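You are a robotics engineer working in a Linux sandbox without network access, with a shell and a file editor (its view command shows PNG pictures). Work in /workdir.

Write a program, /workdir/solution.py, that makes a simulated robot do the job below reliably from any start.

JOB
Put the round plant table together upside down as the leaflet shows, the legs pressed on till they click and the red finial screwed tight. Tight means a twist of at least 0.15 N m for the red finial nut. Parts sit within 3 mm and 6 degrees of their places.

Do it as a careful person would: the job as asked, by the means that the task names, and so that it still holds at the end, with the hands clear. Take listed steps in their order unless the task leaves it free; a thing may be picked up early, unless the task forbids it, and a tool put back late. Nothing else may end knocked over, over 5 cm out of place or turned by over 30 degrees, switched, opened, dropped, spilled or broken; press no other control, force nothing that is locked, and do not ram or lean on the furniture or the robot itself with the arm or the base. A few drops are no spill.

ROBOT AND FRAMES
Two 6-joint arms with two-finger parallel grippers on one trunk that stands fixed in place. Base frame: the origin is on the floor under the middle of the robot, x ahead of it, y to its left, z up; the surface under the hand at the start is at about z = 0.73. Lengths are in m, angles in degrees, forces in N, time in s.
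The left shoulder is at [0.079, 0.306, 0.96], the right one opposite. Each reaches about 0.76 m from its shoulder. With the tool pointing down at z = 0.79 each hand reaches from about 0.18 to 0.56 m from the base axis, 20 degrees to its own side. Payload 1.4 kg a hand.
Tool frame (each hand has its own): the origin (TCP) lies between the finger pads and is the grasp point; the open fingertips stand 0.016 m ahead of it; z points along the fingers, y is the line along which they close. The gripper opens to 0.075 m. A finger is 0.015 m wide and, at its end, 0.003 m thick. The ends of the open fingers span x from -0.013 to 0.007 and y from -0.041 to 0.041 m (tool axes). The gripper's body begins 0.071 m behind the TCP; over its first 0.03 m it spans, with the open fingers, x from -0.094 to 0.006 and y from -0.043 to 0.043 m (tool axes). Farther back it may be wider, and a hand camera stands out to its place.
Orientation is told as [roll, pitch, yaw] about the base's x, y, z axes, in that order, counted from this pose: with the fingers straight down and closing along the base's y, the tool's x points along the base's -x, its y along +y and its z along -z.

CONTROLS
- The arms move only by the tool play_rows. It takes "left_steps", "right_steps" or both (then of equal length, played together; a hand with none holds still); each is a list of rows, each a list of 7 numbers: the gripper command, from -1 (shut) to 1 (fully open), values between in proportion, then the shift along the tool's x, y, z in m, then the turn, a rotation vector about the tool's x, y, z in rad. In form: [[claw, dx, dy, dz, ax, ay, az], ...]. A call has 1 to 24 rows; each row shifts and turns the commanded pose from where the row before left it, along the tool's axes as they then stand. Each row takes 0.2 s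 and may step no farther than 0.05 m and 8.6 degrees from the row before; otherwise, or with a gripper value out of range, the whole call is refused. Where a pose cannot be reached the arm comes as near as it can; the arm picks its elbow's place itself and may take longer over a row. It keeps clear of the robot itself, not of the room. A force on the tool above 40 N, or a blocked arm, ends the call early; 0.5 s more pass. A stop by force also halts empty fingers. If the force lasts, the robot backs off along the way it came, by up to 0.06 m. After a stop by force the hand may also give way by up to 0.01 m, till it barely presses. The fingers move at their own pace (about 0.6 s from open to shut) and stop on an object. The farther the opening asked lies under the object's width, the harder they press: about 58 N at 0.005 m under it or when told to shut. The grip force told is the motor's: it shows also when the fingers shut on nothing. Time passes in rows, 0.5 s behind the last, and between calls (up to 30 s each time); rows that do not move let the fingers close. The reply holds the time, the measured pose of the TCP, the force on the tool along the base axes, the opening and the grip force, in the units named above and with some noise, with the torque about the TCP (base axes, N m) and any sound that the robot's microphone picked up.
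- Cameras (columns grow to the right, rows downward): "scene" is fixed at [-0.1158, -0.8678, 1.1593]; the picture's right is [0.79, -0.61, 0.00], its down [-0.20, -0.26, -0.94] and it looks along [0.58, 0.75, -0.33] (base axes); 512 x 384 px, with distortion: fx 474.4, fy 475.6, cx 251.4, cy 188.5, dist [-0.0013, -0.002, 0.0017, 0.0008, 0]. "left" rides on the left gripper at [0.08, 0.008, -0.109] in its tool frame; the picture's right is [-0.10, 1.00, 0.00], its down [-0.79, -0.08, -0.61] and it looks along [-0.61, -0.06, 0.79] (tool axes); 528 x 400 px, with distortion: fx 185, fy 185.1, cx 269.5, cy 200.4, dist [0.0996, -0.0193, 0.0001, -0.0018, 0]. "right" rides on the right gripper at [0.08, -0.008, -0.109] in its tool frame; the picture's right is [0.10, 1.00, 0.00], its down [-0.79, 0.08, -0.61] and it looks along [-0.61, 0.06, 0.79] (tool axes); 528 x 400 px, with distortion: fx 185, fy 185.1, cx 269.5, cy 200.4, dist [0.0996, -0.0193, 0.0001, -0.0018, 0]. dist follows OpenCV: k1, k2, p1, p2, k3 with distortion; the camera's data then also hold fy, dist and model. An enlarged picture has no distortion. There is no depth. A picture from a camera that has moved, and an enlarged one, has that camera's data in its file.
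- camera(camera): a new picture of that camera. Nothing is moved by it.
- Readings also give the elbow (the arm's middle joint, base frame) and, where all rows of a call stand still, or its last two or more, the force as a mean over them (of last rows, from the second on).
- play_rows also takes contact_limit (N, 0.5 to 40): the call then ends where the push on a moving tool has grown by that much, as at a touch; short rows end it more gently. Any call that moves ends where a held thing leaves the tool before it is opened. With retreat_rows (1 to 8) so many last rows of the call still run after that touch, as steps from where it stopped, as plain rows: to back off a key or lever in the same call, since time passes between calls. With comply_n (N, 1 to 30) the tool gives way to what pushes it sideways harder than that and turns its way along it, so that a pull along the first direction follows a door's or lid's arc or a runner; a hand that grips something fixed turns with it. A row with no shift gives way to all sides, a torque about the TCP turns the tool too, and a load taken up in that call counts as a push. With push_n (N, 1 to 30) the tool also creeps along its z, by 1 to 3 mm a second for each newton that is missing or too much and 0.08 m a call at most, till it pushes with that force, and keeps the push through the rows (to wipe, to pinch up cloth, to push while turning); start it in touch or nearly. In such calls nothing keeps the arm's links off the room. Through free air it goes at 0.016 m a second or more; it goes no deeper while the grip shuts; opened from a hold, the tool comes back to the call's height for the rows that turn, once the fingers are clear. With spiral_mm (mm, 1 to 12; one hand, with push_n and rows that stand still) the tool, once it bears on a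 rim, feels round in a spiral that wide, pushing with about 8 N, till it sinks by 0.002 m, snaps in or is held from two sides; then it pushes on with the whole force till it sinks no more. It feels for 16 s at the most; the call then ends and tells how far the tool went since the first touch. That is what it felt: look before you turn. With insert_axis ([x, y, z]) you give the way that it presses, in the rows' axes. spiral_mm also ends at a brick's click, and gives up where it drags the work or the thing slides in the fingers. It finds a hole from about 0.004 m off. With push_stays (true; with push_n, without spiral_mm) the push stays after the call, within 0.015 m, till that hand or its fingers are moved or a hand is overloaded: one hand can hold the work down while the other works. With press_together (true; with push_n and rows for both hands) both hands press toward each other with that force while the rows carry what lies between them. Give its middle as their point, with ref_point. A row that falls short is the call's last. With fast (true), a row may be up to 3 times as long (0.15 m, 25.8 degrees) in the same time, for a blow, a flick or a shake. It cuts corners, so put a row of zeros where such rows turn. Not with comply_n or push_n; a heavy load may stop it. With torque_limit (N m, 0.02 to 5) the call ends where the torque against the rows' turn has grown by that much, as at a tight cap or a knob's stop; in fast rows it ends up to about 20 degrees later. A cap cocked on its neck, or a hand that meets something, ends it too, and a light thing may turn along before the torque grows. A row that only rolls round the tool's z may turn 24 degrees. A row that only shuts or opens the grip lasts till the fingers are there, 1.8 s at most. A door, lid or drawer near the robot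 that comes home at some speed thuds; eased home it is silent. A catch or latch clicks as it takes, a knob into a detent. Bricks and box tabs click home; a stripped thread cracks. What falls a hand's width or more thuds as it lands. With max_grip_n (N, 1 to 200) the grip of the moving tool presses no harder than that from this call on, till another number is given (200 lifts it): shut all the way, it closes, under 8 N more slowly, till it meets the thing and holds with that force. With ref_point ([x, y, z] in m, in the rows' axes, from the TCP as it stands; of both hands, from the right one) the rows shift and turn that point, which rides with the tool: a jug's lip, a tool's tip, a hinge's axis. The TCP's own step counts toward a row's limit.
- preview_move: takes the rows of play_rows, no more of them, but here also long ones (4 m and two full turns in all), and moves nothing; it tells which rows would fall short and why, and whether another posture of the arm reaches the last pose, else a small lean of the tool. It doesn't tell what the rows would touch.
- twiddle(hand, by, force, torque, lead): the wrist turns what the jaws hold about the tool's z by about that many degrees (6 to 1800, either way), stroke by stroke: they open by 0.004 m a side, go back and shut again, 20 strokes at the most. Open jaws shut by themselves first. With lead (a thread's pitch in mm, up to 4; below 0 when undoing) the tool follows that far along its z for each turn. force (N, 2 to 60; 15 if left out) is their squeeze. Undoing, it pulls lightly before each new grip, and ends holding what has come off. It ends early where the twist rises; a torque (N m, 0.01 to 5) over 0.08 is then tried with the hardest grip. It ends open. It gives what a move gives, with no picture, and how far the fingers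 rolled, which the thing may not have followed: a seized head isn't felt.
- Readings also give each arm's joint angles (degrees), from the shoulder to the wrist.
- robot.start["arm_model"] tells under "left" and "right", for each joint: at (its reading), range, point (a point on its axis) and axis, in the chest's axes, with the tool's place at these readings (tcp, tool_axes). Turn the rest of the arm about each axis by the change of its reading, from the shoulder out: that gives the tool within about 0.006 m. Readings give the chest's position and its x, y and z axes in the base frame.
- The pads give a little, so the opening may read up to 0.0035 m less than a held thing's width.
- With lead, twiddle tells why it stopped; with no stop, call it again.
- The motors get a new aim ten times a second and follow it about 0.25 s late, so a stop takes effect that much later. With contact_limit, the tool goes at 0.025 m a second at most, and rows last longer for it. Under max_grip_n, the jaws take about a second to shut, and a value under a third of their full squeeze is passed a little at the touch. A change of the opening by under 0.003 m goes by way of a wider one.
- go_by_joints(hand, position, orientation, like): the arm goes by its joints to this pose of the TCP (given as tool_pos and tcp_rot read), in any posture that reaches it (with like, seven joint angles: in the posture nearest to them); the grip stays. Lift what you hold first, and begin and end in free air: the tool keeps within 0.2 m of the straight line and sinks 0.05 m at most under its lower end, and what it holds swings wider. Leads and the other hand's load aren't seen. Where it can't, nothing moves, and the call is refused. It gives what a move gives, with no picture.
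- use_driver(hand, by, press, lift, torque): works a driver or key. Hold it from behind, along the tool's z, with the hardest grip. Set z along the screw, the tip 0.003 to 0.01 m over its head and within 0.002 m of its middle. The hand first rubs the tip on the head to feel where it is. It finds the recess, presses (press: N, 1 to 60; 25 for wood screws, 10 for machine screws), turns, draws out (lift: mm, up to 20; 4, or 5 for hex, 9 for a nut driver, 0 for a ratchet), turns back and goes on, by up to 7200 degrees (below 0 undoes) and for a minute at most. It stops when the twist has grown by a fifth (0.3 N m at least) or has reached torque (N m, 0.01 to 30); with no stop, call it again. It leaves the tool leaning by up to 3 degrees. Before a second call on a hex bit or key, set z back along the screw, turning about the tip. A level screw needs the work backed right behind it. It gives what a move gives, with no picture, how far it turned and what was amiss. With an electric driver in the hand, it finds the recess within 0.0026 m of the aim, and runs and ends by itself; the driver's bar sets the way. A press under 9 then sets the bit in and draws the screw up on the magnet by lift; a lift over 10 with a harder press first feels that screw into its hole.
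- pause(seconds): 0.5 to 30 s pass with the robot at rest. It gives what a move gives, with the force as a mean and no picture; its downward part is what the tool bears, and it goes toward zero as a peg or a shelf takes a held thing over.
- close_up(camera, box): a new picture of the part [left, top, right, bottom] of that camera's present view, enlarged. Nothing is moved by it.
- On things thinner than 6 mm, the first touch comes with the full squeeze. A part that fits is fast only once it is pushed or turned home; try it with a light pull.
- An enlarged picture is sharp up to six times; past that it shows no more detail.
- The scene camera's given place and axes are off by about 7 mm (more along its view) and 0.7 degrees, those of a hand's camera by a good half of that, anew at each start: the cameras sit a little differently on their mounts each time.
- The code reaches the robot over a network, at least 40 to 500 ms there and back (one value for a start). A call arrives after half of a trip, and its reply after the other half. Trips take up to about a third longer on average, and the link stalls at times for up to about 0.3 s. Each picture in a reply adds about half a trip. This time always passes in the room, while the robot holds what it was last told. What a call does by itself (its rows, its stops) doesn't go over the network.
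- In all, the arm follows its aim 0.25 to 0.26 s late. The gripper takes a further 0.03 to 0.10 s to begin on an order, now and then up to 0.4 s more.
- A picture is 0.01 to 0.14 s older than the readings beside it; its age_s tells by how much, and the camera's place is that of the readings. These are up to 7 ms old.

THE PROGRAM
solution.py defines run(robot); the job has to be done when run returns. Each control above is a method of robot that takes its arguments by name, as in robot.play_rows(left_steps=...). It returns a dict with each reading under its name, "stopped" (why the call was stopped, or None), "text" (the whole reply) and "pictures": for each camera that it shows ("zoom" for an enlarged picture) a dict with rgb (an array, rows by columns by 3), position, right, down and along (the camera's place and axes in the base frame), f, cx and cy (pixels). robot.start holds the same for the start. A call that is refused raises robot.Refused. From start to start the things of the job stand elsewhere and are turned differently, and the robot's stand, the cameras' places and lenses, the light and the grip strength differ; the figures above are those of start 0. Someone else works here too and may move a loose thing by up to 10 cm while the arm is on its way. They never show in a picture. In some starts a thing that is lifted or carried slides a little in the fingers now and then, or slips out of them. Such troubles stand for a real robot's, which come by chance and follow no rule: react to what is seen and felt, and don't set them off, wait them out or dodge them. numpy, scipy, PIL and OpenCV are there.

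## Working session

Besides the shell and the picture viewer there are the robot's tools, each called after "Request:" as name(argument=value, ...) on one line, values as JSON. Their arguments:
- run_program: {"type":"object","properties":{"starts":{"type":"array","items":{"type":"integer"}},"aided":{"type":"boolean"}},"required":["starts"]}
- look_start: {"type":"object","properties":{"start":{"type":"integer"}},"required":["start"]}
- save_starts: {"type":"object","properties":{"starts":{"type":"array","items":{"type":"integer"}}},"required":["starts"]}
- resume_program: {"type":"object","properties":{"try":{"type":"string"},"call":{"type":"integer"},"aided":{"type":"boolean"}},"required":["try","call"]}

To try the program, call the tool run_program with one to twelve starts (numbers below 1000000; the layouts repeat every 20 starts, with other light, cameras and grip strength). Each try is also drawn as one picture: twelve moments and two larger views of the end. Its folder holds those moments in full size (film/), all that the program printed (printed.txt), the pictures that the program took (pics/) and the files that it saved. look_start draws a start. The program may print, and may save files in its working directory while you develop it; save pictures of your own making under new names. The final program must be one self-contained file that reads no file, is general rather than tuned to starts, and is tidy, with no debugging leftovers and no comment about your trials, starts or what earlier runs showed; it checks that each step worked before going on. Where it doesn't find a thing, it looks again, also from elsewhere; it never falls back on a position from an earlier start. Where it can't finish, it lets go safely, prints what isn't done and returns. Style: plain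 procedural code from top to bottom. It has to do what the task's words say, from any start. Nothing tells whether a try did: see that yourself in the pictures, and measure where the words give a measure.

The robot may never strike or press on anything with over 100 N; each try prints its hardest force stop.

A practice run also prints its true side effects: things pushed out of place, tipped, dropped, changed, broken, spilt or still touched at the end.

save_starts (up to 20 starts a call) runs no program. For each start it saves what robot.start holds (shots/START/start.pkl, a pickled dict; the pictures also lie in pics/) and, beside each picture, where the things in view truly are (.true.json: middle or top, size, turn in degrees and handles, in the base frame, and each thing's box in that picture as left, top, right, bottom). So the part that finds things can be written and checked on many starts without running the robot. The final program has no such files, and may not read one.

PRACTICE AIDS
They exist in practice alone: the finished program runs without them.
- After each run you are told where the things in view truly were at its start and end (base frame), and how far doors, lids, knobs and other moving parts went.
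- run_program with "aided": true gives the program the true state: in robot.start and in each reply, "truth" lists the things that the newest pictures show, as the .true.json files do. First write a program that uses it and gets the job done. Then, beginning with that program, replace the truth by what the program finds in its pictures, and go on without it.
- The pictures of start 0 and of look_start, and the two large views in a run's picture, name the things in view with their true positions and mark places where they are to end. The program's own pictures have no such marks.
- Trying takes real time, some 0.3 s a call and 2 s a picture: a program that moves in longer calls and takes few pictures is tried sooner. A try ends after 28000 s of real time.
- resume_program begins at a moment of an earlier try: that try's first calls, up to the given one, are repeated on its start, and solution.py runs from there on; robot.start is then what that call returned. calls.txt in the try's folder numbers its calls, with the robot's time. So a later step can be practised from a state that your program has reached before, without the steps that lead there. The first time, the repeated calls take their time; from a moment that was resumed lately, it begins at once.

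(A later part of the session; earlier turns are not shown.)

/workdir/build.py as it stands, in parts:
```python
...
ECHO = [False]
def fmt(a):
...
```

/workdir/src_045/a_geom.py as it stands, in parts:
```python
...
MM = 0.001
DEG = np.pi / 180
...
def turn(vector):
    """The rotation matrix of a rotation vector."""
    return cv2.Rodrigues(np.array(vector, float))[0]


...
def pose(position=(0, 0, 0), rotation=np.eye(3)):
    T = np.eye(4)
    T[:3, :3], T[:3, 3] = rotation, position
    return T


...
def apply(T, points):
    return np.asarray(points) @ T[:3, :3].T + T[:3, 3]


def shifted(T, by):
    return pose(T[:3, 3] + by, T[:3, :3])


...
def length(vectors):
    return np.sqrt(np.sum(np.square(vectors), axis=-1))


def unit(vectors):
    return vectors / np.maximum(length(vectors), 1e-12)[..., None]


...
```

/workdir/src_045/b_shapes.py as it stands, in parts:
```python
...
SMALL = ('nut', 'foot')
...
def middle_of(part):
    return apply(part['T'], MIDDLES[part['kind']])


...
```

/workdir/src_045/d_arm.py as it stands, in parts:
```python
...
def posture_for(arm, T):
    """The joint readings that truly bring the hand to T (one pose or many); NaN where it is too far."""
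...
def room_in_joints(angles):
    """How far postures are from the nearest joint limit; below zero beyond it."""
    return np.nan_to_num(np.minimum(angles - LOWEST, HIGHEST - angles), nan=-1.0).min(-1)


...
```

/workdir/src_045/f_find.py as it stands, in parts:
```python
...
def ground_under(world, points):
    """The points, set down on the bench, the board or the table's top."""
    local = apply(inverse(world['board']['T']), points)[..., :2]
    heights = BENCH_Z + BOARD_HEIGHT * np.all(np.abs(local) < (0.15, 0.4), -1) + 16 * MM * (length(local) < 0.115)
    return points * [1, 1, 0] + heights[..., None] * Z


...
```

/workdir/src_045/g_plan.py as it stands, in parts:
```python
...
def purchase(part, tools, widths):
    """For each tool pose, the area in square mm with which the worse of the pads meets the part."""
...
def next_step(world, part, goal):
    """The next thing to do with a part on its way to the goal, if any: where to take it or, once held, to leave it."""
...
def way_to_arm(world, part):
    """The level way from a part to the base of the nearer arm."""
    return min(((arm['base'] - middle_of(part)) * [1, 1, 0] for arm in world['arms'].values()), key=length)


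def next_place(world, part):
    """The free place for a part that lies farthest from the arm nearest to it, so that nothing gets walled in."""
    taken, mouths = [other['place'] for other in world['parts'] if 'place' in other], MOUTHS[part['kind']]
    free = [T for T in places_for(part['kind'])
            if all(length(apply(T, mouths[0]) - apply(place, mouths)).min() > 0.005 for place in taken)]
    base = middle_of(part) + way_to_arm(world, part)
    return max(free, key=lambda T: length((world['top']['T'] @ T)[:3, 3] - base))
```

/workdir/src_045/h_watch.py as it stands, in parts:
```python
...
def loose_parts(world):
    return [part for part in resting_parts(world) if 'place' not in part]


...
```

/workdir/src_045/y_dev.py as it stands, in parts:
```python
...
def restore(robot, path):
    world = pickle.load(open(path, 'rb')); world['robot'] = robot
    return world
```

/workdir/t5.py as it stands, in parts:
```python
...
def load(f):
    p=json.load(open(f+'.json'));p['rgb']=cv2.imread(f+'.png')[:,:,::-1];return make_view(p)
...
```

```bash
cd /workdir && cat src/g_plan.py
```

```text
# ------------------------------------------------------------------------------------------------ planning the grips

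PINCH = np.array([-2, 0, 9]) * MM
PAD = np.array([(x, 0, z) for z in np.arange(14.75, 6, -1.5) for x in np.arange(5.75, 0.85 * z - 19.4, -1.5)]) * MM
STAND_OFF = 0.06
LIFT = 0.04
GRIP_RANGE = 0.69

# Where the pads may take a part: the point (mm), the axis along which they close, the width there (mm) and a cost.
STRETCHER_PINCHES = [((x, 0, z), Y, 24, (x - 28) / 60 + (z - 10) / 15) for x in (28, 48, 68) for z in (10, 12.5)] + [
    ((x, y, 6), Z, 12, 0.5) for x in (35, 68) for y in (-3, 3)]
PINCHES = dict(rail=[((x, 0, z), Y, 13, x / 70 + (z - 18) / 15) for x in (0, 20, 36) for z in (18, 24)]
               + [((x, y, 15), Z, 30, x / 120) for x in (0, 20, 36) for y in (-6, 6)],
               leg=[((0, 0, 128), Y, 24, 0), ((0, 0, 70), Y, 26, 0.5)],
               lower=STRETCHER_PINCHES, upper=STRETCHER_PINCHES,
               nut=[((0, 0, z), Y, 25, (z - 8.5) ** 2 / 70) for z in (2.5, 5, 7.5, 10.5, 13, 15)],
               foot=[((0, 0, z), Y, 28, (z - 9.8) ** 2 / 70) for z in (2.1, 4.1, 6.3, 8.3, 11.3, 13.3, 15.5, 17.5)])

# A part swings into line as the pads close on it, so the hand may take it askew, and with the very fingertips if there
# is no room or reach for more: the lean and the turn in degrees, and how far the hand stays back in mm.
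SKEWS = np.array(list(itertools.product((0, -8, 8, -16, 16), (0, -18, 18, -30, 30, -42, 42), (0, 2, 4, 7, 10))))
SKEW_COSTS = np.array([1 / 12, 1 / 25, 1 / 10])

# Which of its axes may point up when a part is set down between two grips; one that is named again is tried more often.
RESTS = dict(rail=(Z, X, X, Y), leg=(Z, X, X, X), lower=(Z, X, X, X, Y, -Z), upper=(Z, X, X, X, Y, -Z),
             nut=(Z, X, X, X, -Z), foot=(Z, X, X, X, -Z))


def grips_on(kind):
    """All grips on a kind of part: the tool's poses in the part's frame, the widths and the costs."""
    grips = []
    body = [dict(solids=PALM + CAMERA_BOOM, T=np.eye(4))]
    for (point, axis, width, cost), angle in itertools.product(PINCHES[kind], np.arange(0, 360, 7.5) * DEG):
        for closing in (axis,) if kind in ROUND else (axis, -axis):
            along = turn(angle * axis) @ X
            T = pose(np.array(point) * MM, np.column_stack([np.cross(closing, along), closing, along])) @ pose(-PINCH)
            if distances(body, apply(inverse(T), POINTS[kind]), floor=-1).min() > 6 * MM:
                grips.append((T, width * MM, cost))
    return [np.array(column) for column in zip(*grips)]


def symmetries(kind):
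    return np.array([pose(rotation=turn(angle * Z)) for angle in np.arange(0, 360, 15 if kind in ROUND else 180) * DEG])


def skewed(tools, skew):
    """Tool poses, leaned sideways and turned about their pinch points, and drawn back."""
    pinches, lean = spread_out(tools, PINCH[None])[:, 0], skew[0] * DEG
    axes = unit(np.cross(tools[:, :3, 1], Z))
    cross = np.cross(np.eye(3), axes[:, None])
    moved, leans = tools.copy(), np.eye(3) + np.sin(lean) * cross + (1 - np.cos(lean)) * cross @ cross
    moved[:, :3, :3] = turn(skew[1] * DEG * Z) @ leans @ tools[:, :3, :3]
    moved[:, :3, 3] = pinches - moved[:, :3, :3] @ (PINCH + skew[2] * MM * Z)
    return moved


def strain(arm, tools):
    """What speaks against these tool poses: a strong tilt, and joints near their limits (inf beyond them)."""
    costs = np.full(len(tools), np.inf)
    near = length(tools[:, :2, 3] - arm['base'][:2]) < 0.77
    likely = near & (tools[:, 2, 2] < -0.2) & (np.abs(tools[:, 2, 1]) < 0.55)
    room = room_in_joints(posture_for(arm, tools[likely]))
    cramped = np.where(room > 2 * DEG, np.maximum(1 - room / (16 * DEG), 0) ** 2, np.inf)
    costs[likely] = 0.8 * (1 + tools[likely, 2, 2]) + cramped
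    return costs


def purchase(part, tools, widths):
    """For each tool pose, the area in square mm with which the worse of the pads meets the part."""
    areas = []
    for side in (-1, 1):
        pads = spread_out(tools, PAD) + side * (widths[:, None, None] / 2 - 1.5 * MM) * tools[:, None, :3, 1]
        areas.append(1.5 ** 2 * np.sum(distances([part], pads, floor=0) < 0, 1))
    return np.minimum(*areas)


def crowding(arm, tools, opening, gripped, bodies, strict=True):
    """What speaks against these tool poses for being near to things, also on the ways in and up (inf for a touch).

    A grip that is already taken is not judged strictly: the fingers may graze, and their way out may be short.
    """
    costs, points = np.zeros(len(tools)), hand_points(arm, opening)
    way_out, least_room, least_gap = (1, DEG, MM) if strict else (0.4, -0.3 * DEG, -0.7 * MM)
    for back, up in ((0, 0), (0, 0.006), (0, LIFT), (STAND_OFF, 0), (0, LIFT / 2), (0.015, 0), (0.035, 0)):
        left, back = np.flatnonzero(np.isfinite(costs)), back * way_out
        postures = posture_for(arm, pose(up * Z) @ tools[left] @ pose(-back * Z))
        costs[left] += np.interp(room_in_joints(postures), (least_room, 12 * DEG), (6 * (back + up), 0), np.inf)
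        postures, left = postures[np.isfinite(costs[left])], np.flatnonzero(np.isfinite(costs))
        if not len(left):
            return costs
        gaps = clearance(arm, postures, points, bodies + gripped * (back + up == 0))
        lack = np.maximum(1 - gaps / (0.007 + 0.1 * (back + up)), 0)
        costs[left] += np.where(gaps > least_gap, 0.5 * (back + up > 0) * lack ** 2, np.inf)
    waiting = distances(gripped, spread_out(tools[left] @ pose(-STAND_OFF * Z), points), floor=0).min(1)
    wider = distances(bodies, spread_out(tools[left], hand_points(arm, opening + 4 * MM)), floor=0).min(1)
    costs[left] += np.clip(1 - wider / MM, 0, 2) + np.maximum(2 - waiting / 0.011, 0)
    return costs


def free_spots(world, part, count):
    """Poses on the bare felt in which a part may be set down between two grips."""
    kind, random = part['kind'], world['random']
    ups = (Z,) if kind in ('leg', *TWINS) and part['T'][2, 2] > 0.7 else RESTS[kind]
    poses = np.array([pose((*random.uniform((-0.13, -0.38), (0.13, 0.38)), BOARD_HEIGHT))
                      @ resting_pose(kind, ups[k % len(ups)], random.uniform(0, 2 * np.pi)) for k in range(12 * count)])
    on_felt = np.all(np.abs(spread_out(poses, POINTS[kind])[..., :2]) < (0.135, 0.385), (1, 2))
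    poses = world['board']['T'] @ poses[on_felt]
    bodies = without(scenery(world), part, world['board']) + [dict(world['board'], solids=SOLIDS['board'][2:])]
    return list(poses[distances(bodies, spread_out(poses, POINTS[kind]), floor=0).min(1) > 0.015][:count])


def cheapest_route(costs, first, hops):
    """The cheapest chain of (station, grip) pairs that ends at station 0, and its cost.

    costs[station, grip] is the cost of taking or leaving the part there; first[grip] that of getting it into the hand.
    """
    onward, layers = np.where(np.arange(len(costs)) == 0, 0, np.inf), []
    for _ in range(hops):
        leaving = costs + onward[:, None]
        taking = costs + leaving.min(0)
        layers.append((leaving.argmin(0), taking.argmin(1)))
        onward = np.concatenate([[0], taking.min(1)[1:]])
    totals = first + leaving.min(0)
    grip = totals.argmin()
    route = [(layers.pop()[0][grip], grip)]
    while route[-1][0] and layers:
        stations, grips = layers.pop()
        grip = grips[route[-1][0]]
        route += [(route[-1][0], grip), (stations[grip], grip)]
    return route, totals.min()


def skews_for(kind, greatest_cost):
    cheap = np.abs(SKEWS) @ SKEW_COSTS <= greatest_cost * (kind != 'leg')
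    return list(SKEWS[cheap & ((SKEWS[:, 1] == 0) | (kind not in ROUND))])


def rough_costs(world, arm, part, tools, widths, bodies):
    """A quick rating of many tool poses at a part; bodies are given only where it is first taken."""
    tips = np.array([(6.5, 0, 15.5), (-6.2, 0, 15.5), (-92, 0, -52), (104, 0, -119)]) * MM
    above = spread_out(tools, tips)[..., 2].min(1) > ground_under(world, points_of(part))[:, 2].min() + 1.5 * MM
    costs = np.full(len(tools), np.inf)
    costs[above] = strain(arm, tools[above])
    for failed in world['tried']:
        costs += 0.8 * (length(spread_out(tools, tips) - apply(failed, tips)).max(1) < 0.05)
    if bodies:
        left = np.flatnonzero(np.isfinite(costs))
        ends = spread_out(tools[left], tips[:2])
        aside = (widths[left, None, None] / 2 + 6 * MM) * tools[left, None, :3, 1]
        corners = np.concatenate([ends - aside, ends + aside, spread_out(tools[left], PALM[0]['corners'])], 1)
        costs[left[distances(bodies, corners).min(1) < MM]] = np.inf
        left = np.isfinite(costs)
        costs[left] += np.interp(purchase(part, tools[left], widths[left]), (4, 15, 50), (2.5, 1, 0), np.inf)
    return costs


def plan_moves(world, part, goal, spots, skews):
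    """How to get a part from where it is to the goal, if need be by setting it down on some of the spots.

    Returns the cost and the steps; each tells the arm, its tool's pose, the opening and the part's pose.
    """
    kind, arms = part['kind'], list(world['arms'].values())
    grips, widths, prices = grips_on(kind)
    holder = next((arm for arm in arms if arm['held'] is part), None)
    if holder:
        grips[0], widths[0], prices[0] = inverse(holder['grip']), holder['opening'] + 2 * MM, 0
    variants, bodies = symmetries(kind) @ grips[:, None], without(scenery(world), part)
    stations = [(T, SKEWS[0]) for T in [goal] + spots] + [(part['T'], skew) for skew in skews if not holder]
    count = 1 + len(spots)

    def rate(station, arm, chosen):
        T, skew = stations[station]
        tools = skewed((T @ variants[chosen]).reshape(-1, 4, 4), skew)
        costs = rough_costs(world, arm, dict(part, T=T), tools, widths[chosen].repeat(variants.shape[1]),
                            bodies * int(station >= count))
        costs = 1 + costs * (1 if station else 2) + np.abs(skew) @ SKEW_COSTS
        return tools, costs.reshape(-1, variants.shape[1]) + prices[chosen, None]

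    costs = np.array([np.concatenate([rate(station, arm, slice(None))[1].min(1) for arm in arms])
                      for station in range(len(stations))], np.float32)
    if holder and part.get('ill held'):
        costs[0, ::len(grips)] = np.inf
    unchecked, steps = np.ones(costs.shape, np.float32), {}
    for attempt in range(1500):
        guessed = costs + unchecked * (0.05 + 0.005 * attempt)
        if holder:
            first = np.where(np.arange(costs.shape[1]) == len(grips) * (holder is arms[1]), 0, np.inf)
        else:
            first = guessed[count:].min(0)
        route, total = cheapest_route(guessed[:count], first, 4 if spots else 1)
        if not holder:
            route.insert(0, (count + guessed[count:, route[0][1]].argmin(), route[0][1]))
        doubtful = [pair for pair in (route[0], route[-1], *route) if unchecked[pair]]
        if np.isinf(total):
            break
        if not doubtful:
            note('plan', kind, total, attempt, [(steps[p]['arm']['name'], int(np.arccos(-steps[p]['tool'][2, 2]) / DEG), *map(int, stations[p[0]][1][:3 * (p[0] > count)]), float(costs[p])) for p in route])  # DEV
            return total, [steps[pair] for pair in route]
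        station, column = doubtful[0]
        arm, grip = arms[column // len(grips)], column % len(grips)
        (T, skew), (tools, (found,)) = stations[station], rate(station, arm, [grip])
        usable, plain = np.isfinite(found), found.copy()
        for spare, price in ((12, 0), (7, 0.6)):
            opening = widths[grip] + (spare + np.abs(skew) @ (0.3, 0.7, 0)) * MM
            found[usable] = plain[usable] + price + crowding(arm, tools[usable], opening, [dict(part, T=T)], bodies,
                                                             strict=not holder or grip > 0)
            if np.isfinite(found.min()):
                break
        costs[station, column], unchecked[station, column] = found.min(), 0
        steps[station, column] = dict(arm=arm, tool=tools[found.argmin()], opening=opening, width=widths[grip], T=T,
                                      grip=shifted(inverse(variants[grip, found.argmin()]), skew[2] * MM * Z),
                                      skew=length(skew[:2]) * DEG)
    return np.inf, []


def next_step(world, part, goal):
    """The next thing to do with a part on its way to the goal, if any: where to take it or, once held, to leave it."""
    best = (np.inf, [])
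    for count, skew_cost, bearable in ((0, 1.7, 3), (120, 2.5, 7), (300, 5, 0)):
        spots = part.get('via', []) + free_spots(world, part, count) if count else []
        plan = plan_moves(world, part, goal, spots, skews_for(part['kind'], skew_cost))
        best = plan if plan[0] < best[0] else best
        if best[0] < len(best[1]) + bearable:
            break
    part['via'] = [step['T'] for step in best[1][1:-1]]
    return best[1][0] if best[1] else None


def places_for(kind):
    """The poses, in the frame of the table's top, in which the parts of a kind are put on; the nut is only started."""
    if kind == 'rail':
        return [pose(rotation=turn(k * 90 * DEG * Z)) @ pose((0.06, 0, 0.016), turn(90 * DEG * Z)) for k in range(4)]
    if kind in ('leg', 'foot'):
        return [pose(np.array([*at, 16 if kind == 'leg' else 163]) * MM) for at in CORNERS]
    return [pose(0.169 * Z)] if kind == 'nut' else [pose(0.151 * Z, turn(yaw * DEG * Z)) for yaw in (45, 135)]


def way_to_arm(world, part):
    """The level way from a part to the base of the nearer arm."""
    return min(((arm['base'] - middle_of(part)) * [1, 1, 0] for arm in world['arms'].values()), key=length)


def next_place(world, part):
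    """The free place for a part that lies farthest from the arm nearest to it, so that nothing gets walled in."""
    taken, mouths = [other['place'] for other in world['parts'] if 'place' in other], MOUTHS[part['kind']]
    free = [T for T in places_for(part['kind'])
            if all(length(apply(T, mouths[0]) - apply(place, mouths)).min() > 0.005 for place in taken)]
    base = middle_of(part) + way_to_arm(world, part)
    return max(free, key=lambda T: length((world['top']['T'] @ T)[:3, 3] - base))
```

```bash
cd /workdir && export OMP_NUM_THREADS=1 && ls shots | head -50 | tr '\n' ' '; ls shots/1005 shots/1005/pics; cat > t71.py <<'E'
import json,glob,pickle,numpy as np
for s in range(1000,1020):
    seen={}
    for f in glob.glob(f'shots/{s}/**/*.true.json',recursive=True):
        d=json.load(open(f))
        things=d if isinstance(d,list) else d.get('things',d)
        for t in things:
            n=t.get('name'); m=t.get('middle')
            if m and ('foot' in n or 'nut' in n): seen[tuple(np.round(m,3))]=n
    st=pickle.load(open(f'shots/{s}/start.pkl','rb'))
    out=[]
    for m,n in seen.items():
        d=min(np.hypot(m[0]-0.079,m[1]-y) for y in (0.306,-0.306))
        if d>0.58: out.append((round(float(d),3),n[-4:],[float(x) for x in m]))
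    print(s%20,len(seen),sorted(out,reverse=True))
E
python3 t71.py; cat mk.sh; cat src/y_dev.py
```

```text
0 1 10 1000 1001 1002 1003 1004 1005 1006 1007 1008 1009 1010 1011 1012 1013 1014 1015 1016 1017 1018 1019 11 12 13 14 15 16 17 18 19 2 3 4 5 6 7 8 9 shots/1005:
pics
start.pkl

shots/1005/pics:
000_left.json
000_left.png
000_left.true.json
000_right.json
000_right.png
000_right.true.json
000_scene.json
000_scene.png
000_scene.true.json
0 0 []
1 0 []
2 0 []
3 0 []
4 0 []
5 0 []
6 0 []
7 0 []
8 0 []
9 0 []
10 0 []
11 0 []
12 0 []
13 0 []
14 0 []
15 0 []
16 0 []
17 0 []
18 0 []
19 0 []
#!/bin/bash
# usage: mk.sh main.py
cat /workdir/src/[a-y]_*.py $1 > /workdir/solution.py
python3 /workdir/lint.py /workdir/solution.py | grep undefined; python3 -c "import ast;ast.parse(open('/workdir/solution.py').read())"


# DEVBLOCK
import pickle, time, traceback
NOTES = []
CLOCK = [0.0, 0]
ECHO = [False]
def fmt(a):
    if isinstance(a, np.ndarray):
        if a.shape == (6,): return '[%.1f %.1f %.1f|%.2f %.2f %.2f]' % (*(a[:3] / MM), *(a[3:] / DEG))
        if a.shape == (3,): return '(%.1f %.1f %.1f)' % tuple(a / MM)
        if a.shape == (4, 4): return '<%.1f %.1f %.1f yaw %.1f tilt %.1f>' % (*(a[:3, 3] / MM), np.arctan2(a[1, 0], a[0, 0]) / DEG, np.arccos(np.clip(a[2, 2], -1, 1)) / DEG)
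        return np.array2string(a, precision=3, suppress_small=True)
    if isinstance(a, (float, np.floating)): return '%.3g' % a
    if isinstance(a, (list, tuple)): return '[' + ' '.join(fmt(b) for b in a) + ']'
    return str(a)
def note(*a):
    line = '%d %.0fs ' % (CLOCK[1], CLOCK[0]) + ' '.join(fmt(b) for b in a)
    NOTES.append(line)
    if ECHO[0]: print(line)
class Recorder:
    def __init__(self, robot):
        self.robot, self.start, self.Refused, self.log = robot, robot.start, robot.Refused, []
    def __getattr__(self, name):
        def call(**k):
            t = time.time()
            try:
                r = getattr(self.robot, name)(**k)
            except self.Refused as e:
                self.log.append((name, k, str(e), 0)); note('REFUSED', name, e); raise
            self.log.append((name, k, dict(r, pictures={c: {k: v for k, v in p.items() if k != 'rgb'} for c, p in r['pictures'].items()}), time.time() - t))
            CLOCK[0] = r.get('clock', CLOCK[0]); CLOCK[1] = len(self.log)
            extra = [l for l in r['text'].split('\n') if not l.startswith(('clock', 'left_', 'right_', 'chest', 'stops so', 'taken', 'left joints', 'right joints')) and 'times; it has' not in l]
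            if extra or r['stopped']: note('TEXT', name, r['stopped'], extra)
            return r
        return call
def dev_run(job, robot):
    rec = Recorder(robot); t = time.time(); c = time.process_time()
    try:
        job(rec)
    except Exception:
        print(traceback.format_exc()[-900:])
    print('calls', len(rec.log), 'pics', sum(n in ('camera', 'close_up') for n, *_ in rec.log), 'real %.0f cpu %.0f' % (time.time() - t, time.process_time() - c), 'MB', __import__('resource').getrusage(0).ru_maxrss // 1024)
    open('notes.txt', 'w').write('\n'.join(NOTES) + '\n')
    pickle.dump(KEPT, open('kept.pkl', 'wb'))
    slim = lambda r: r if isinstance(r, str) else dict(r, pictures={c: {k: v for k, v in p.items() if k != 'rgb'} for c, p in r['pictures'].items()})
    pickle.dump((rec.start, [(n, k, slim(r), t) for n, k, r, t in rec.log]), open('log.pkl', 'wb'))
KEPT = []
def keep(world, tag, view, **more):
    v = dict(view, rgb=cv2.imencode('.png', view['rgb'].astype(np.uint8))[1]); v.pop('maps', None)
    KEPT.append(dict(tag=tag, call=CLOCK[1], view=v, scenery=[dict(b) for b in scenery(world)], gains=dict(world['gains']), **more))
def checkpoint(world):
    pickle.dump(dict(world, robot=None, lenses={k: dict(v, rgb=None) for k, v in world['lenses'].items()}, views=[]), open('world_%d.pkl' % CLOCK[1], 'wb'))
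def restore(robot, path):
    world = pickle.load(open(path, 'rb')); world['robot'] = robot
    return world
```

```bash
cd /workdir && md5sum solution.py final_v1.py && head -c 900 shots/1005/pics/000_scene.true.json; echo; ls runs | grep -E "start(5|25|45|65|85|105|125|205|225|245|265|285|305)$" | tr '\n' ' '; grep -n "'base'\|base=" src/d_arm.py | head
```

```text
28afacf168a71ed7eedc0ba5acf939c8  solution.py
28afacf168a71ed7eedc0ba5acf939c8  final_v1.py
{"time_s": 0.0, "things": [{"name": "walnut apron rail", "centre": [0.316, -0.319, 0.736], "size": [0.091, 0.013, 0.03], "yaw": -77.0, "tilt": 90, "foot_top_z": [0.73, 0.743], "box": [214, 278, 247, 308]}, {"name": "walnut bun foot", "centre": [0.45, 0.151, 0.749], "size": [0.028, 0.028, 0.02], "yaw": 176.0, "tilt": 0, "foot_top_z": [0.739, 0.759], "box": [224, 189, 233, 198]}, {"name": "walnut apron rail", "centre": [0.625, -0.477, 0.754], "size": [0.091, 0.013, 0.03], "yaw": 47.0, "tilt": 0, "foot_top_z": [0.739, 0.769], "box": [391, 281, 406, 320]}, {"name": "walnut bun foot", "centre": [0.468, 0.353, 0.74], "size": [0.028, 0.028, 0.02], "yaw": -105.0, "tilt": 180, "foot_top_z": [0.73, 0.75], "box": [212, 167, 220, 175]}, {"name": "walnut apron rail", "centre": [0.682, -0.332, 0.736], "size": [0.091, 0.013, 0.03], "yaw": 77.0, "tilt": 90, "foot_top_z": [0.73, 0.743], "box": [371, 253,
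005_start5 009_start5 018_start45 022_start65 026_start105 030_start205 033_start225 035_start245 036_start245 037_start245 038_start245 040_start225 040_start245 040_start265 041_start265 042_start265 043_start265 044_start265 045_start285 046_start305 27:    frames = [np.broadcast_to(pose(arm['base']), angles.shape[:-1] + (4, 4))]
55:    pivot = pose(arm['base'] + [0.3, 0, -0.15])
70:    x, y, z = np.moveaxis(wrist[..., :3, 3] - arm['base'], -1, 0)
136:    arm = dict(name=name, side=side, base=base, signs=np.array([-side, 1, 1, 1, side, -side]), lash=np.zeros(6),
```

```bash
cd /workdir && export OMP_NUM_THREADS=1 && sed -i "s/t.get('middle')/t.get('centre')/" t71.py && python3 t71.py; sed -n 128,142p src/d_arm.py; ls runs/045_start285 | head -40 | tr '\n' ' '; ls runs/040_start2*/ -d; grep -c rake runs/0[34]*/notes.txt | grep -v ":0"
```

```text
0 9 []
1 9 []
2 9 []
3 9 []
4 9 []
5 9 [(0.66, 'foot', [0.673, 0.018, 0.74]), (0.604, 'rail', [0.682, -0.332, 0.736])]
6 9 []
7 9 [(0.679, 'rail', [0.686, -0.001, 0.745])]
8 9 []
9 9 []
10 9 []
11 9 [(0.583, 'foot', [0.58, 0.007, 0.74])]
12 9 [(0.646, 'rail', [0.721, -0.381, 0.745]), (0.608, 'foot', [0.673, 0.178, 0.74])]
13 8 []
14 9 []
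15 9 []
16 9 []
17 9 [(0.715, ' nut', [0.631, 0.76, 0.748])]
18 9 []
19 9 [(0.589, 'rail', [0.662, -0.393, 0.745])]
    fade_rest(arm, np.exp(-length(moved) / 0.4))
    arm.update(angles=angles, moved=moved, opening=reply[name + '_opening'], squeeze=reply[name + '_grip_force'],
               force=np.array(reply[name + '_wrist_force']), torque=np.array(reply[name + '_ft_torque']))


def make_arm(start, name):
    side = 1 if name == 'left' else -1
    base = np.array([*start['arm_model'][name]['point'][0][:2], 0]) + start['chest position']
    arm = dict(name=name, side=side, base=base, signs=np.array([-side, 1, 1, 1, side, -side]), lash=np.zeros(6),
               errors=ERROR_GUESS.copy(), doubt=np.diag(ERROR_SPREAD.ravel() ** 2), claw=1.0, held=None,
               leads=np.array([-FRICTION, FRICTION]))
    read_arm(arm, start)
    arm.update(aim=arm['angles'], mount=inverse(arm['read']) @ make_view(start['pictures'][name])['T'])
    learn_errors(arm, error_rates(arm), arm['read'], spread(5 * MM, 5 * DEG))
    return arm
calls.txt film film.png kept.pkl log.pkl notes.txt pics printed.txt solution.py world_121.pkl world_135.pkl world_186.pkl world_214.pkl world_256.pkl world_27.pkl world_280.pkl world_313.pkl world_342.pkl world_369.pkl world_397.pkl world_490.pkl world_628.pkl world_634.pkl world_668.pkl world_716.pkl world_73.pkl world_752.pkl world_97.pkl runs/040_start225/
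runs/040_start245/
runs/040_start248/
runs/040_start249/
runs/040_start250/
runs/040_start251/
runs/040_start252/
runs/040_start253/
runs/040_start254/
runs/040_start265/
runs/031_start217/notes.txt:6
runs/032_start237/notes.txt:6
runs/045_start257/notes.txt:6
```

```bash
cd /workdir && cat ed.py; cat n.sh; cat final.py; grep -n "board" src/b_shapes.py | head; cat m71.py | head -40
```

```text
def sub(p,*pairs):
    p='/workdir/src/'+p;s=open(p).read()
    for a,b in pairs:
        assert s.count(a)==1,(p,a,s.count(a))
        s=s.replace(a,b)
    open(p,'w').write(s)
def func(p,name,text):
    import re
    p='/workdir/src/'+p;s=open(p).read()
    a=s.index('\ndef '+name+'(')+1;m=re.search(r'\n\n\n(?=\S)',s[a:]);b=a+m.start()+1 if m else len(s)
    text=text.strip('\n')
    open(p,'w').write(s[:a]+text+'\n'+s[b:] if text else s[:a-2]+s[b:])
#!/bin/bash
# n.sh run start from to [pattern]
awk -v a=$3 -v b=$4 '$1>=a && $1<=b' /workdir/runs/$(printf %03d $((10#$1)))_start$2/notes.txt | grep -E "${5:-.}" | sed -E 's/ \[\[.*\]\]$//; s/^([0-9]+) [0-9]+s/\1/' | grep -v "None .stops so far" | cut -c1-${W:-220} | head -${H:-45}
"""Builds the tidy solution.py from src/ (no dev lines)."""
import glob, re, subprocess, sys
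out = []
for f in sorted(glob.glob('/workdir/src/[a-x]_*.py')):
    dedent = False
    for line in open(f).read().split('\n')[:-1]:
        if line.rstrip().endswith('# DEV'):
            dedent = line.strip().startswith('if hasattr')
            continue
        out.append(line[4:] if dedent else line)
        dedent = False
job = open('/workdir/main.py').read().split('\ndef run(')[0].replace('def job(', 'def run(')
text = '\n'.join(out) + '\n' + job.rstrip('\n') + '\n'
path = sys.argv[1] if len(sys.argv) > 1 else '/workdir/solution.py'
open(path, 'w').write(text)
subprocess.run(['python3', '/workdir/lint.py', path, '-'])
lines = text.split('\n')
print(len(lines), 'lines; over 120:', sum(len(l) > 120 for l in lines), 'max', max(map(len, lines)))
for w in ('note(', 'keep(', 'DEV', 'pickle', 'truth', 'open('):
    print(w, len(re.findall(r'\b' + re.escape(w), text)), end='; ')
15:    board=[box('pine', (-149.8, 149.8), (-400, 400), (0, 8)), box('felt', (-149.8, 149.8), (-400, 400), (8, 9))]
81:          for kind, solids in SOLIDS.items() if kind not in ('board', 'top')}


def truth_nut(robot):
    r = robot.camera(camera='right'); t = r['truth']; t = t['things'] if isinstance(t, dict) else t
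    return [(x['yaw'], x['centre'][2]) for x in t if 'finial' in x['name'] or 'stud' in x['name']]
def job(robot):
    st, log = pickle.load(open('/workdir/runs/040_start265/log.pkl', 'rb'))
    for i in range(570, 589):
        n, k, r, t = log[i - 1]
        q = getattr(robot, n)(**k); print(q['right_ft_torque'][2], end=' ')
    print(truth_nut(robot))
    world = restore(robot, '/workdir/runs/040_start265/world_598.pkl')
    take_reply(world, q); reset_aims(world); arm = world['arms']['right']; arm['claw'] = -1
    release_hands(world)
    for _ in range(2):
        with suppress(Setback): advance(world, 'tightening')
        print(truth_nut(robot))
    print('\n'.join(l[:90] for l in NOTES if 'wind' in l or 'rises' in l or 'TEXT' in l or 'stroke' in l))

def run(robot):
    dev_run(job, robot)
```

```bash
cd /workdir && export OMP_NUM_THREADS=1 && grep "=====" runs/045_start285/notes.txt | cut -c1-90; for r in 031_start217 032_start237 045_start257; do echo $r; grep -E "=====|rake|SETBACK" runs/$r/notes.txt | grep -A9 -B1 "rake" | head -12 | cut -c1-170; done; grep -n "def ground_under" -A12 src/*.py; grep -n "^def review" -A28 src/*.py
```

```text
27 43s ===== rail <331.1 -318.2 737.4 yaw 102.8 tilt 88.8>
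73 131s ===== rail <518.4 -271.4 737.7 yaw 71.9 tilt 0.3>
97 162s ===== rail <626.7 -480.9 738.4 yaw 47.5 tilt 1.0>
121 195s ===== rail <668.9 -331.0 736.0 yaw 77.1 tilt 90.5>
135 220s ===== rail <670.3 -330.2 735.9 yaw 77.3 tilt 89.5>
186 314s ===== leg <591.2 263.4 740.0 yaw 0.0 tilt 0.3>
214 354s ===== leg <591.3 200.4 739.6 yaw 0.0 tilt 0.3>
256 408s ===== leg <590.9 138.2 740.0 yaw 0.0 tilt 0.4>
280 456s ===== leg <590.9 76.4 739.9 yaw 0.0 tilt 0.3>
313 498s ===== leg <474.0 178.8 739.2 yaw 6.8 tilt 0.2>
342 538s ===== lower <471.4 -358.4 746.3 yaw 89.6 tilt 0.6>
369 580s ===== upper <406.3 -358.7 746.5 yaw 89.8 tilt 0.6>
397 624s ===== nut <318.2 90.3 748.5 yaw -0.5 tilt 179.6>
490 808s ===== tighten
628 1075s ===== foot <459.1 343.5 744.8 yaw -79.2 tilt 110.8>
638 1097s ===== foot <450.4 148.3 738.9 yaw -0.1 tilt 0.7>
668 1145s ===== foot <534.9 370.7 754.4 yaw -5.4 tilt 177.3>
716 1232s ===== foot <529.6 113.8 738.6 yaw -0.2 tilt 0.8>
752 1291s ===== foot <672.3 16.2 731.1 yaw -0.0 tilt 0.5>
031_start217
227 332s ===== lower <326.9 182.2 745.8 yaw 77.5 tilt 0.7>
245 377s rake (659.3 775.7 764.9) (649.0 754.4 861.2) <652.7 758.8 863.0 yaw 61.4 tilt 106.8>
246 380s rake (656.8 777.8 743.8) (642.9 762.1 840.8) <646.8 766.4 842.4 yaw 48.6 tilt 105.7>
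250 385s rake (648.4 770.0 746.3) (638.0 746.6 842.1) <641.6 751.0 844.0 yaw 63.3 tilt 107.9>
253 390s rake (632.1 753.7 746.1) (620.1 733.5 842.5) <623.9 737.9 844.2 yaw 57.3 tilt 107.0>
256 394s rake (615.1 731.0 745.0) (601.8 713.3 841.7) <605.6 717.7 843.4 yaw 52.2 tilt 106.4>
257 396s rake (590.7 705.3 744.7) (576.8 689.3 841.6) <580.6 693.6 843.2 yaw 48.9 tilt 105.8>
261 403s ===== lower <326.2 181.7 747.0 yaw 77.5 tilt 0.4>
296 459s ===== upper <254.1 169.8 746.9 yaw 77.7 tilt 0.2>
323 499s ===== nut <580.9 694.9 738.1 yaw -6.0 tilt 0.3>
350 542s ===== tighten
442 750s ===== foot <245.5 363.2 739.4 yaw 0.0 tilt 0.4>
032_start237
232 288s ===== lower <330.3 185.5 745.9 yaw 78.6 tilt 0.8>
249 327s rake (648.6 786.2 762.0) (635.3 770.9 859.1) <639.0 775.3 860.6 yaw 48.9 tilt 105.3>
252 331s rake (648.0 786.2 743.7) (637.1 767.0 840.4) <640.8 771.4 842.0 yaw 58.5 tilt 106.1>
255 334s rake (640.5 779.2 747.3) (629.1 762.7 844.4) <632.9 767.0 846.0 yaw 54.0 tilt 105.1>
258 338s rake (625.5 762.2 746.6) (615.5 740.2 842.8) <619.1 744.6 844.6 yaw 62.6 tilt 107.1>
261 342s rake (606.8 741.0 744.6) (595.1 721.6 841.2) <598.8 726.0 842.9 yaw 57.1 tilt 106.6>
262 344s rake (584.9 712.0 744.4) (571.1 695.9 841.3) <574.9 700.3 842.9 yaw 49.3 tilt 105.8>
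266 350s ===== lower <329.6 185.1 747.1 yaw 78.6 tilt 0.3>
305 406s ===== upper <257.7 171.6 747.0 yaw 78.8 tilt 0.3>
330 437s ===== nut <574.8 699.7 738.8 yaw -22.6 tilt 0.4>
356 474s ===== tighten
440 658s ===== foot <245.3 364.8 739.6 yaw 9.9 tilt 0.5>
045_start257
295 444s ===== lower <330.1 182.6 745.6 yaw 77.7 tilt 0.9>
315 494s rake (657.2 778.7 762.6) (637.9 768.9 859.4) <641.9 773.1 861.0 yaw 31.1 tilt 105.4>
318 499s rake (658.3 779.0 743.4) (644.3 759.9 839.7) <648.1 764.2 841.5 yaw 52.9 tilt 107.2>
322 503s rake (648.5 768.5 744.3) (635.7 748.9 840.6) <639.4 753.3 842.4 yaw 55.3 tilt 107.0>
325 507s rake (632.8 752.3 743.4) (619.6 734.6 840.1) <623.5 738.8 841.8 yaw 52.1 tilt 106.2>
326 509s rake (612.7 735.7 744.9) (598.4 718.8 841.6) <602.2 723.1 843.3 yaw 49.4 tilt 106.4>
327 511s rake (591.8 705.2 744.4) (577.4 688.4 841.1) <581.3 692.7 842.8 yaw 49.2 tilt 106.4>
331 517s ===== lower <329.3 182.1 746.9 yaw 77.6 tilt 0.3>
372 583s ===== upper <257.2 169.7 747.2 yaw 77.8 tilt 0.3>
384 604s SETBACK the upper slipped out of the fingers
390 610s ===== upper <386.0 241.1 761.1 yaw 81.6 tilt 91.2>
460 748s ===== nut <581.7 693.4 737.8 yaw -18.6 tilt 0.5>
src/f_find.py:74:def ground_under(world, points):
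src/f_find.py-75-    """The points, set down on the bench, the board or the table's top."""
src/f_find.py-76-    local = apply(inverse(world['board']['T']), points)[..., :2]
src/f_find.py-77-    heights = BENCH_Z + BOARD_HEIGHT * np.all(np.abs(local) < (0.15, 0.4), -1) + 16 * MM * (length(local) < 0.115)
src/f_find.py-78-    return points * [1, 1, 0] + heights[..., None] * Z
src/f_find.py-79-
src/f_find.py-80-
src/f_find.py-81-def bench_grid(world, spacing):
src/f_find.py-82-    """Points on the board and on the bench round it."""
src/f_find.py-83-    grid = np.meshgrid(np.arange(*AREA[:, 0], spacing), np.arange(*AREA[:, 1], spacing), [0])
src/f_find.py-84-    return ground_under(world, apply(world['board']['T'], np.stack(grid, -1).reshape(-1, 3)))
src/f_find.py-85-
src/f_find.py-86-
src/h_watch.py:125:def review(world, part):
src/h_watch.py-126-    """Measures a loose part from where a hand stands or else from where it is seen best; strikes it if it is gone."""
src/h_watch.py-127-    def quality(arm):
src/h_watch.py-128-        view = place_view(world, dict(world['lenses'][arm['name']]))
src/h_watch.py-129-        seen = in_sight(view, points_of(part)[::4], without(scenery(world), part))
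src/h_watch.py-130-        return sight_quality(view['T'][:3, 3], middle_of(part)) * (seen.mean() > 0.9)
src/h_watch.py-131-
src/h_watch.py-132-    arm = max(world['arms'].values(), key=quality)
src/h_watch.py-133-    if not is_listed(world, part) or quality(arm) > 0.4 and examine(world, arm, part):
src/h_watch.py-134-        return
src/h_watch.py-135-    arm = look_closely(world, points_of(part)) or arm
src/h_watch.py-136-    if is_listed(world, part) and not examine(world, arm, part):
src/h_watch.py-137-        forget(world, part)
src/h_watch.py-138-
src/h_watch.py-139-
src/h_watch.py-140-def search(world, kinds):
src/h_watch.py-141-    """Looks the bench over from ever new places till all parts of these kinds are found or no view is worth taking."""
src/h_watch.py-142-    cells = bench_grid(world, 0.035) + 0.012 * Z
src/h_watch.py-143-    cells = cells[distances(world['fixtures'], cells + 0.04 * Z) > 0]
src/h_watch.py-144-    near = np.all(np.abs(apply(inverse(world['board']['T']), cells))[:, :2] < (0.22, 0.47), 1)
src/h_watch.py-145-    weights, known = np.where(near, 1.0, 0.25), np.zeros(len(cells))
src/h_watch.py-146-    for attempt in range(14):
src/h_watch.py-147-        if not any(view['camera'] == 'scene' for view in world['views']):
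src/h_watch.py-148-            for arm in world['arms'].values():
src/h_watch.py-149-                observe(world, arm)
src/h_watch.py-150-            world['views'].append(look(world, 'scene'))
src/h_watch.py-151-        for view in world['views']:
src/h_watch.py-152-            if view['camera'] != 'scene':
src/h_watch.py-153-                seen = in_sight(view, cells, scenery(world))
```

```bash
cd /workdir && export OMP_NUM_THREADS=1 && cat src/[a-y]_*.py > devmod.py && cat > t72.py <<'E'
import sys,time
from devmod import *
import devmod
ECHO[0]=True
world=restore(None,sys.argv[1])
foot=max((p for p in loose_parts(world) if p['kind'] in SMALL),key=lambda p:length(way_to_arm(world,p)))
st=next(p for p in loose_parts(world) if p['kind']=='lower')
print(fmt(middle_of(foot)),length(way_to_arm(world,foot)),fmt(world['board']['T']))
for f in world['fixtures']:
    print('fixture',fmt(f['T']),[(fmt(apply(f['T'],s['corners']).min(0)),fmt(apply(f['T'],s['corners']).max(0))) for s in f['solids'] if 'corners' in s])
spot=ground_under(world,middle_of(foot))
for stroke in (np.array([0,0.09,0]),np.array([0,-0.09,0])):
  for lean in (0,0.025):
    down=unit(-0.16*Z-unit(stroke)*lean); across=unit(np.cross(Z,stroke))
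    edge=pose(spot-0.03*unit(stroke)+7*MM*Z,np.column_stack([down,across,np.cross(down,across)]))
    t=time.time(); st.pop('via',None)
    step=next_step(world,st,edge@pose((-99*MM,0,-12*MM)))
    print(stroke,lean,time.time()-t,step and step['arm']['name'])
E
python3 t72.py runs/045_start285/world_342.pkl | cut -c1-250; grep -n "^def glide" -A22 src/*.py | cut -d- -f3- ; grep -n "lower=\|upper=\|STRETCHER" -A3 src/b_shapes.py | head -30
```

```text
(672.3 16.2 740.9) 0.6749189377765096 <505.7 -93.3 730.0 yaw 0.0 tilt 0.0>
fixture <0.0 0.0 0.0 yaw 0.0 tilt 0.0> [('(-100.0 -430.0 782.0)', '(162.0 430.0 850.0)')]
fixture <743.2 -13.4 733.4 yaw 8.0 tilt 0.1> [('(713.3 -225.3 733.1)', '(936.5 221.9 996.9)')]
[0.   0.09 0.  ] 0 10.049728155136108 None
[0.   0.09 0.  ] 0.025 10.117713451385498 None
[ 0.   -0.09  0.  ] 0 10.365693092346191 None
[ 0.   -0.09  0.  ] 0.025 10.126582145690918 None
src/d_arm.py:344:def glide(world, arm, T, opening=None, pace=0.015):
    """Moves the hand along a straight line."""
    start = hand_pose(arm)
    twist = twist_between(start, T)
    shares = [*np.linspace(0, 1, 2 + int(length(twist[:3]) / 0.02))[1:], 1]
    follow(world, arm, [reaching(arm, nudged(start, share * twist)) for share in shares], opening, pace)


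def home_in(world, arm, T, points, tolerance_mm, steps, way=-Z):
    """Inches the hand towards T till these points of the tool are within the tolerance (across a way down, in height).

    A joint never moves without a little jerk, so each step moves only the joints that are worth it.
    """
    across, height = np.array(tolerance_mm) * MM
    scale = np.diag([1 / across, 1 / across, 1 / height]) @ (np.eye(3) + np.outer(way + Z, Z))

    def miss(angles):
        hand = hand_pose(arm, angles)
        off = (apply(T, points) - apply(hand, points)) @ scale.T / np.sqrt(len(points))
        return np.concatenate([off.ravel(), twist_between(hand, T)[3:] * 0.02 / across])

    for step in range(steps + 1):
        now = miss(arm['angles'])
11:STRETCHER_ARMS = [box('cherry', (side * 12.5, side * 99), (-12, 12), (0, 12)) for side in (-1, 1)] + [
12-    hole(5.2, (side * TENON_SPAN, 0), z) for side in (-1, 1) for z in (0, 12)]
13-
14-SOLIDS = dict(
--
28:    lower=STRETCHER_ARMS + [box('cherry', (-12.5, 12.5), (-12, 12), (0, 6)),
29-                            lathe('brass', [(2.9, 6), (2.9, 18), (2.1, 19)])],
30:    upper=STRETCHER_ARMS + [box('cherry', (-12.5, 12.5), (-12, 12), (6, 12)), hole(3.7, (0, 0), 6),
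31-                            hole(3.7, (0, 0), 12)],
32-    nut=[lathe('red', [(10.5, 0), (12.5, 2), (12.5, 12), (9, 16), (4, 18)]), hole(3.6, (0, 0), 0)],
33-    foot=[lathe('walnut', [(9.9, 0), (13.9, 4.4), (13.9, 14.4), (10.9, 19.5)]), hole(4.9, (0, 0), 0)])
--
84:MIDDLES = dict({kind: points[:, 2].max() / 2 * Z for kind, points in POINTS.items()}, lower=6 * MM * Z)
85:KIT = dict(rail=4, leg=4, lower=1, upper=1, nut=1, foot=4)
86:MATERIALS = dict(rail='walnut', leg='beech', lower='cherry', upper='cherry', nut='red', foot='walnut')
87-SMALL = ('nut', 'foot')
88-ROUND = ('leg',) + SMALL
89:TWINS = dict(lower='upper', upper='lower')
90-
91-# How a loose part may rest, as far as its rough outline tells: its axis that points up, and its height (mm).
92-STANCES = dict(rail=[(Z, 0), (Y, 0), (X, 0), (Z, 6), (Y, 6)], leg=[(Z, 0), (X, 0)], nut=[(Z, 0)], foot=[(Z, 0)],
93:               lower=[(Z, 0), (Z, 7), (Y, 0)], upper=[(Z, 0), (Z, 7), (Y, 0)])
94-
95-
96-def make_body(kind, T):
```

```bash
cd /workdir && W=200 H=30 ./n.sh 45 285 752 775 "plan|closed|gently|purchase|SETBACK|home|grip |TEXT|exam"; for r in 040_start225 040_start245 040_start265 033_start225 030_start205; do echo $r; awk '/===== foot <6[67]/{f=1} f' runs/$r/notes.txt | grep -E "plan|closed|purchase|SETBACK" | head -5 | cut -c1-200; done; tail -150 runs/046_start305/calls.txt | head -5; wc -l runs/046_start305/calls.txt
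```

```text
752 plan foot 4.88 61
756 examine foot <672.3 16.2 731.1 yaw -0.0 tilt 0.5> -> foot <674.5 14.8 729.4 yaw -1.0 tilt 0.3> True 0.921 44.2 0.876 0 0.805 0 [1.25 1.25 1.25 1.25 1.25 1.24 1.24 1.24 1.24 1.23 1.23 1.25 1.25 0.8
757   home 0 (-1.6 1.5 1.7) 0.443
758   home 0 (-0.1 2.7 0.9) 1.21
759   home 1 (-1.4 -0.7 1.0) 0.906
760 gently 27 6.7
761 closed 26.3 54.5 [-1.4 -0.6 1.0|1.66 -0.78 1.58]
763 grip [-1.7 0.1 3.5|0.80 -1.18 -1.03] 0.871 [0.786 0.84] 47.1 26.3
763 grip purchase 9 False
763 plan foot 3.5 3
767 grip [-0.5 -0.1 0.8|0.42 -0.36 -0.57] 0.874 [1.04 1.02 1.04] 50.7 26.3
768   home 0 (1.5 -1.2 3.1) 2.01
769   home 1 (-1.2 -0.3 0.2) 0.915
773 plan foot 2.2 2
040_start225
798 1446s plan foot 5.58 62 [[left 53 0 0 7 3.49] [left 52 2.09]]
798 1446s plan foot 5.58 62 [[left 53 0 0 7 3.49] [left 52 2.09]]
807 1468s closed 25.9 54 [1.0 0.0 -0.5|-0.47 -1.00 0.21]
809 1470s grip purchase 13.5 True
809 1470s plan foot 3.56 3 [[left 52 1.31] [right 14 1.06] [right 14 1.18]]
040_start245
741 1257s plan foot 4.97 47 [[left 52 0 0 4 2.88] [left 52 2.09]]
751 1279s closed 25.6 50.9 [-0.9 -1.3 0.6|0.18 -0.04 -0.27]
753 1281s grip purchase 9 False
753 1281s plan foot 3.56 3 [[left 51 1.3] [right 14 1.06] [right 14 1.2]]
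756 1289s SETBACK the foot slipped out of the fingers
040_start265
715 1369s plan foot 4.89 61 [[left 52 0 0 2 2.41] [left 52 2.47]]
727 1397s closed 26.2 53.7 [-2.5 1.1 -0.7|1.56 -0.57 1.43]
729 1399s grip purchase 29.2 False
729 1399s plan foot 1.61 1 [[left 51 1.61]]
033_start225
733 1237s plan foot 5.41 64 [[left 53 0 0 7 3.32] [left 52 2.09]]
733 1237s plan foot 5.41 64 [[left 53 0 0 7 3.32] [left 52 2.09]]
743 1263s closed 0 37.6 [2.0 -1.3 0.1|-0.10 -0.11 0.03]
746 1267s SETBACK the fingers missed the foot
746 1267s plan foot 6.24 66 [[left 52 0 0 7 4.15] [left 52 2.09]]
030_start205
771 1284s plan foot 4.9 61 [[left 52 0 0 2 2.42] [left 52 2.47]]
783 1307s closed 26.2 57.2 [1.6 -1.0 0.1|-0.79 -1.72 0.20]
785 1309s grip purchase 40.5 False
785 1309s plan foot 1.68 1 [[left 54 1.68]]
760 1436.4 s play_rows
761 1436.7 s close_up
762 1438.3 s play_rows
763 1439.6 s play_rows
764 1441.8 s play_rows
909 runs/046_start305/calls.txt
```

```bash
cd /workdir && export OMP_NUM_THREADS=1 && cat > t73.py <<'E'
import sys,time
from devmod import *
import devmod
ECHO[0]=True
world=restore(None,sys.argv[1])
foot=max((p for p in loose_parts(world) if p['kind'] in SMALL),key=lambda p:length(way_to_arm(world,p)))
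st=next(p for p in loose_parts(world) if p['kind']=='lower')
spot=ground_under(world,middle_of(foot)); inward=way_to_arm(world,foot)
stroke=np.array([0,0.09,0])
for ang in (0,15,32):
  facing=turn(-ang*DEG*Z)@unit(inward)
  for lean in (0.008,0.04):
    down=unit(-0.16*Z-facing*lean); across=unit(np.cross(Z,facing))
    edge=pose(spot-0.025*facing+7*MM*Z,np.column_stack([down,across,np.cross(down,across)]))
    t=time.time(); st.pop('via',None)
    step=next_step(world,st,edge@pose((-99*MM,0,-12*MM)))
    print(ang,fmt(facing),lean,round(time.time()-t),step and step['arm']['name'])
E
python3 t73.py runs/045_start285/world_342.pkl | cut -c1-200; grep -E "plan lower" runs/045_start257/notes.txt | head -3; grep -n "^def ring" -A6 src/*.py
```

```text
0 0s plan lower 5.64 5 [[right 23 1.36] [right 22 1.3] [left 29 1.11] [left 62 1.87]]
0 (-907.2 420.8 0.0) 0.008 5 right
0 0s plan lower 5.71 4 [[right 23 1.36] [right 22 1.23] [left 37 1.17] [left 66 1.96]]
0 (-907.2 420.8 0.0) 0.04 5 right
0 0s plan lower 6.7 32 [[right 53 2.03] [right 52 1.67] [left 30 1.11] [left 62 1.9]]
15 (-767.3 641.2 0.0) 0.008 6 right
0 0s plan lower 5.71 4 [[right 23 1.36] [right 22 1.23] [left 37 1.17] [left 66 1.96]]
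15 (-767.3 641.2 0.0) 0.04 5 right
0 0s plan lower 5.34 4 [[right 15 1.03] [right 14 1.03] [left 22 1.06] [left 70 2.22]]
32 (-546.3 837.6 0.0) 0.008 10 right
0 0s plan lower 5.31 4 [[right 15 1.03] [right 14 1.16] [left 37 1.17] [left 66 1.96]]
32 (-546.3 837.6 0.0) 0.04 5 right
298 451s plan lower 3.21 2 [[left 37 1.17] [left 69 2.04]]
309 476s plan lower 2.04 1 [[left 69 2.04]]
331 517s plan lower 3.22 4 [[left 40 1.2] [left 7 1.01] [left 7 1.01]]
src/a_geom.py:202:def ring(radius, height, angles):
src/a_geom.py-203-    return np.stack(np.broadcast_arrays(radius * np.cos(angles), radius * np.sin(angles), height), -1)
src/a_geom.py-204-
src/a_geom.py-205-
src/a_geom.py-206-def solid_edges(solid, eye, spacing):
src/a_geom.py-207-    """Points and directions on all creases of a solid and on its outline as seen from eye."""
src/a_geom.py-208-    if 'planes' in solid:
```

```bash
cd /workdir && export OMP_NUM_THREADS=1 && cat > t74.py <<'E'
import sys,time
from devmod import *
ECHO[0]=True
world=restore(None,'runs/045_start285/world_752.pkl')
foot=max((p for p in loose_parts(world) if p['kind'] in SMALL),key=lambda p:length(way_to_arm(world,p)))
edge=world['board']['T'][0,3]+0.15
for x,y in ((0.6735,0.016),(edge+0.0142,0.04),(edge+0.0142,0.07),(edge+0.0142,0.105),(edge+0.0142,0.135)):
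    foot['T']=pose((x,y,0.73)); foot.pop('via',None)
    step=next_step(world,foot,world['top']['T']@next_place(world,foot))
    arm=step['arm']
    spare=max(d for d in range(0,60) if room_in_joints(posture_for(arm,shifted(step['tool'],-d*MM*unit(way_to_arm(world,foot)))))>0)
    print(round(x,3),y,round(length(way_to_arm(world,foot)),3),'purchase',purchase(foot,step['tool'][None],np.array([step['width']]))[0],'spare reach mm',spare)
E
python3 t74.py | cut -c1-200
```

```text
0 0s plan foot 4.97 51 [[left 52 0 0 2 2.49] [left 52 2.47]]
0.673 0.016 0.676 purchase 54.0 spare reach mm 8
0 0s plan foot 4.84 38 [[left 52 0 0 2 2.36] [left 52 2.47]]
0.67 0.04 0.663 purchase 54.0 spare reach mm 20
0 0s plan foot 3.67 12 [[left 45 0 0 4 2.03] [left 45 1.64]]
0.67 0.07 0.652 purchase 69.75 spare reach mm 9
0 0s plan foot 3.15 3 [[left 45 0 0 2 1.65] [left 45 1.5]]
0.67 0.105 0.64 purchase 117.0 spare reach mm 12
0 0s plan foot 3.14 3 [[left 45 0 0 2 1.64] [left 45 1.5]]
0.67 0.135 0.632 purchase 117.0 spare reach mm 22
```

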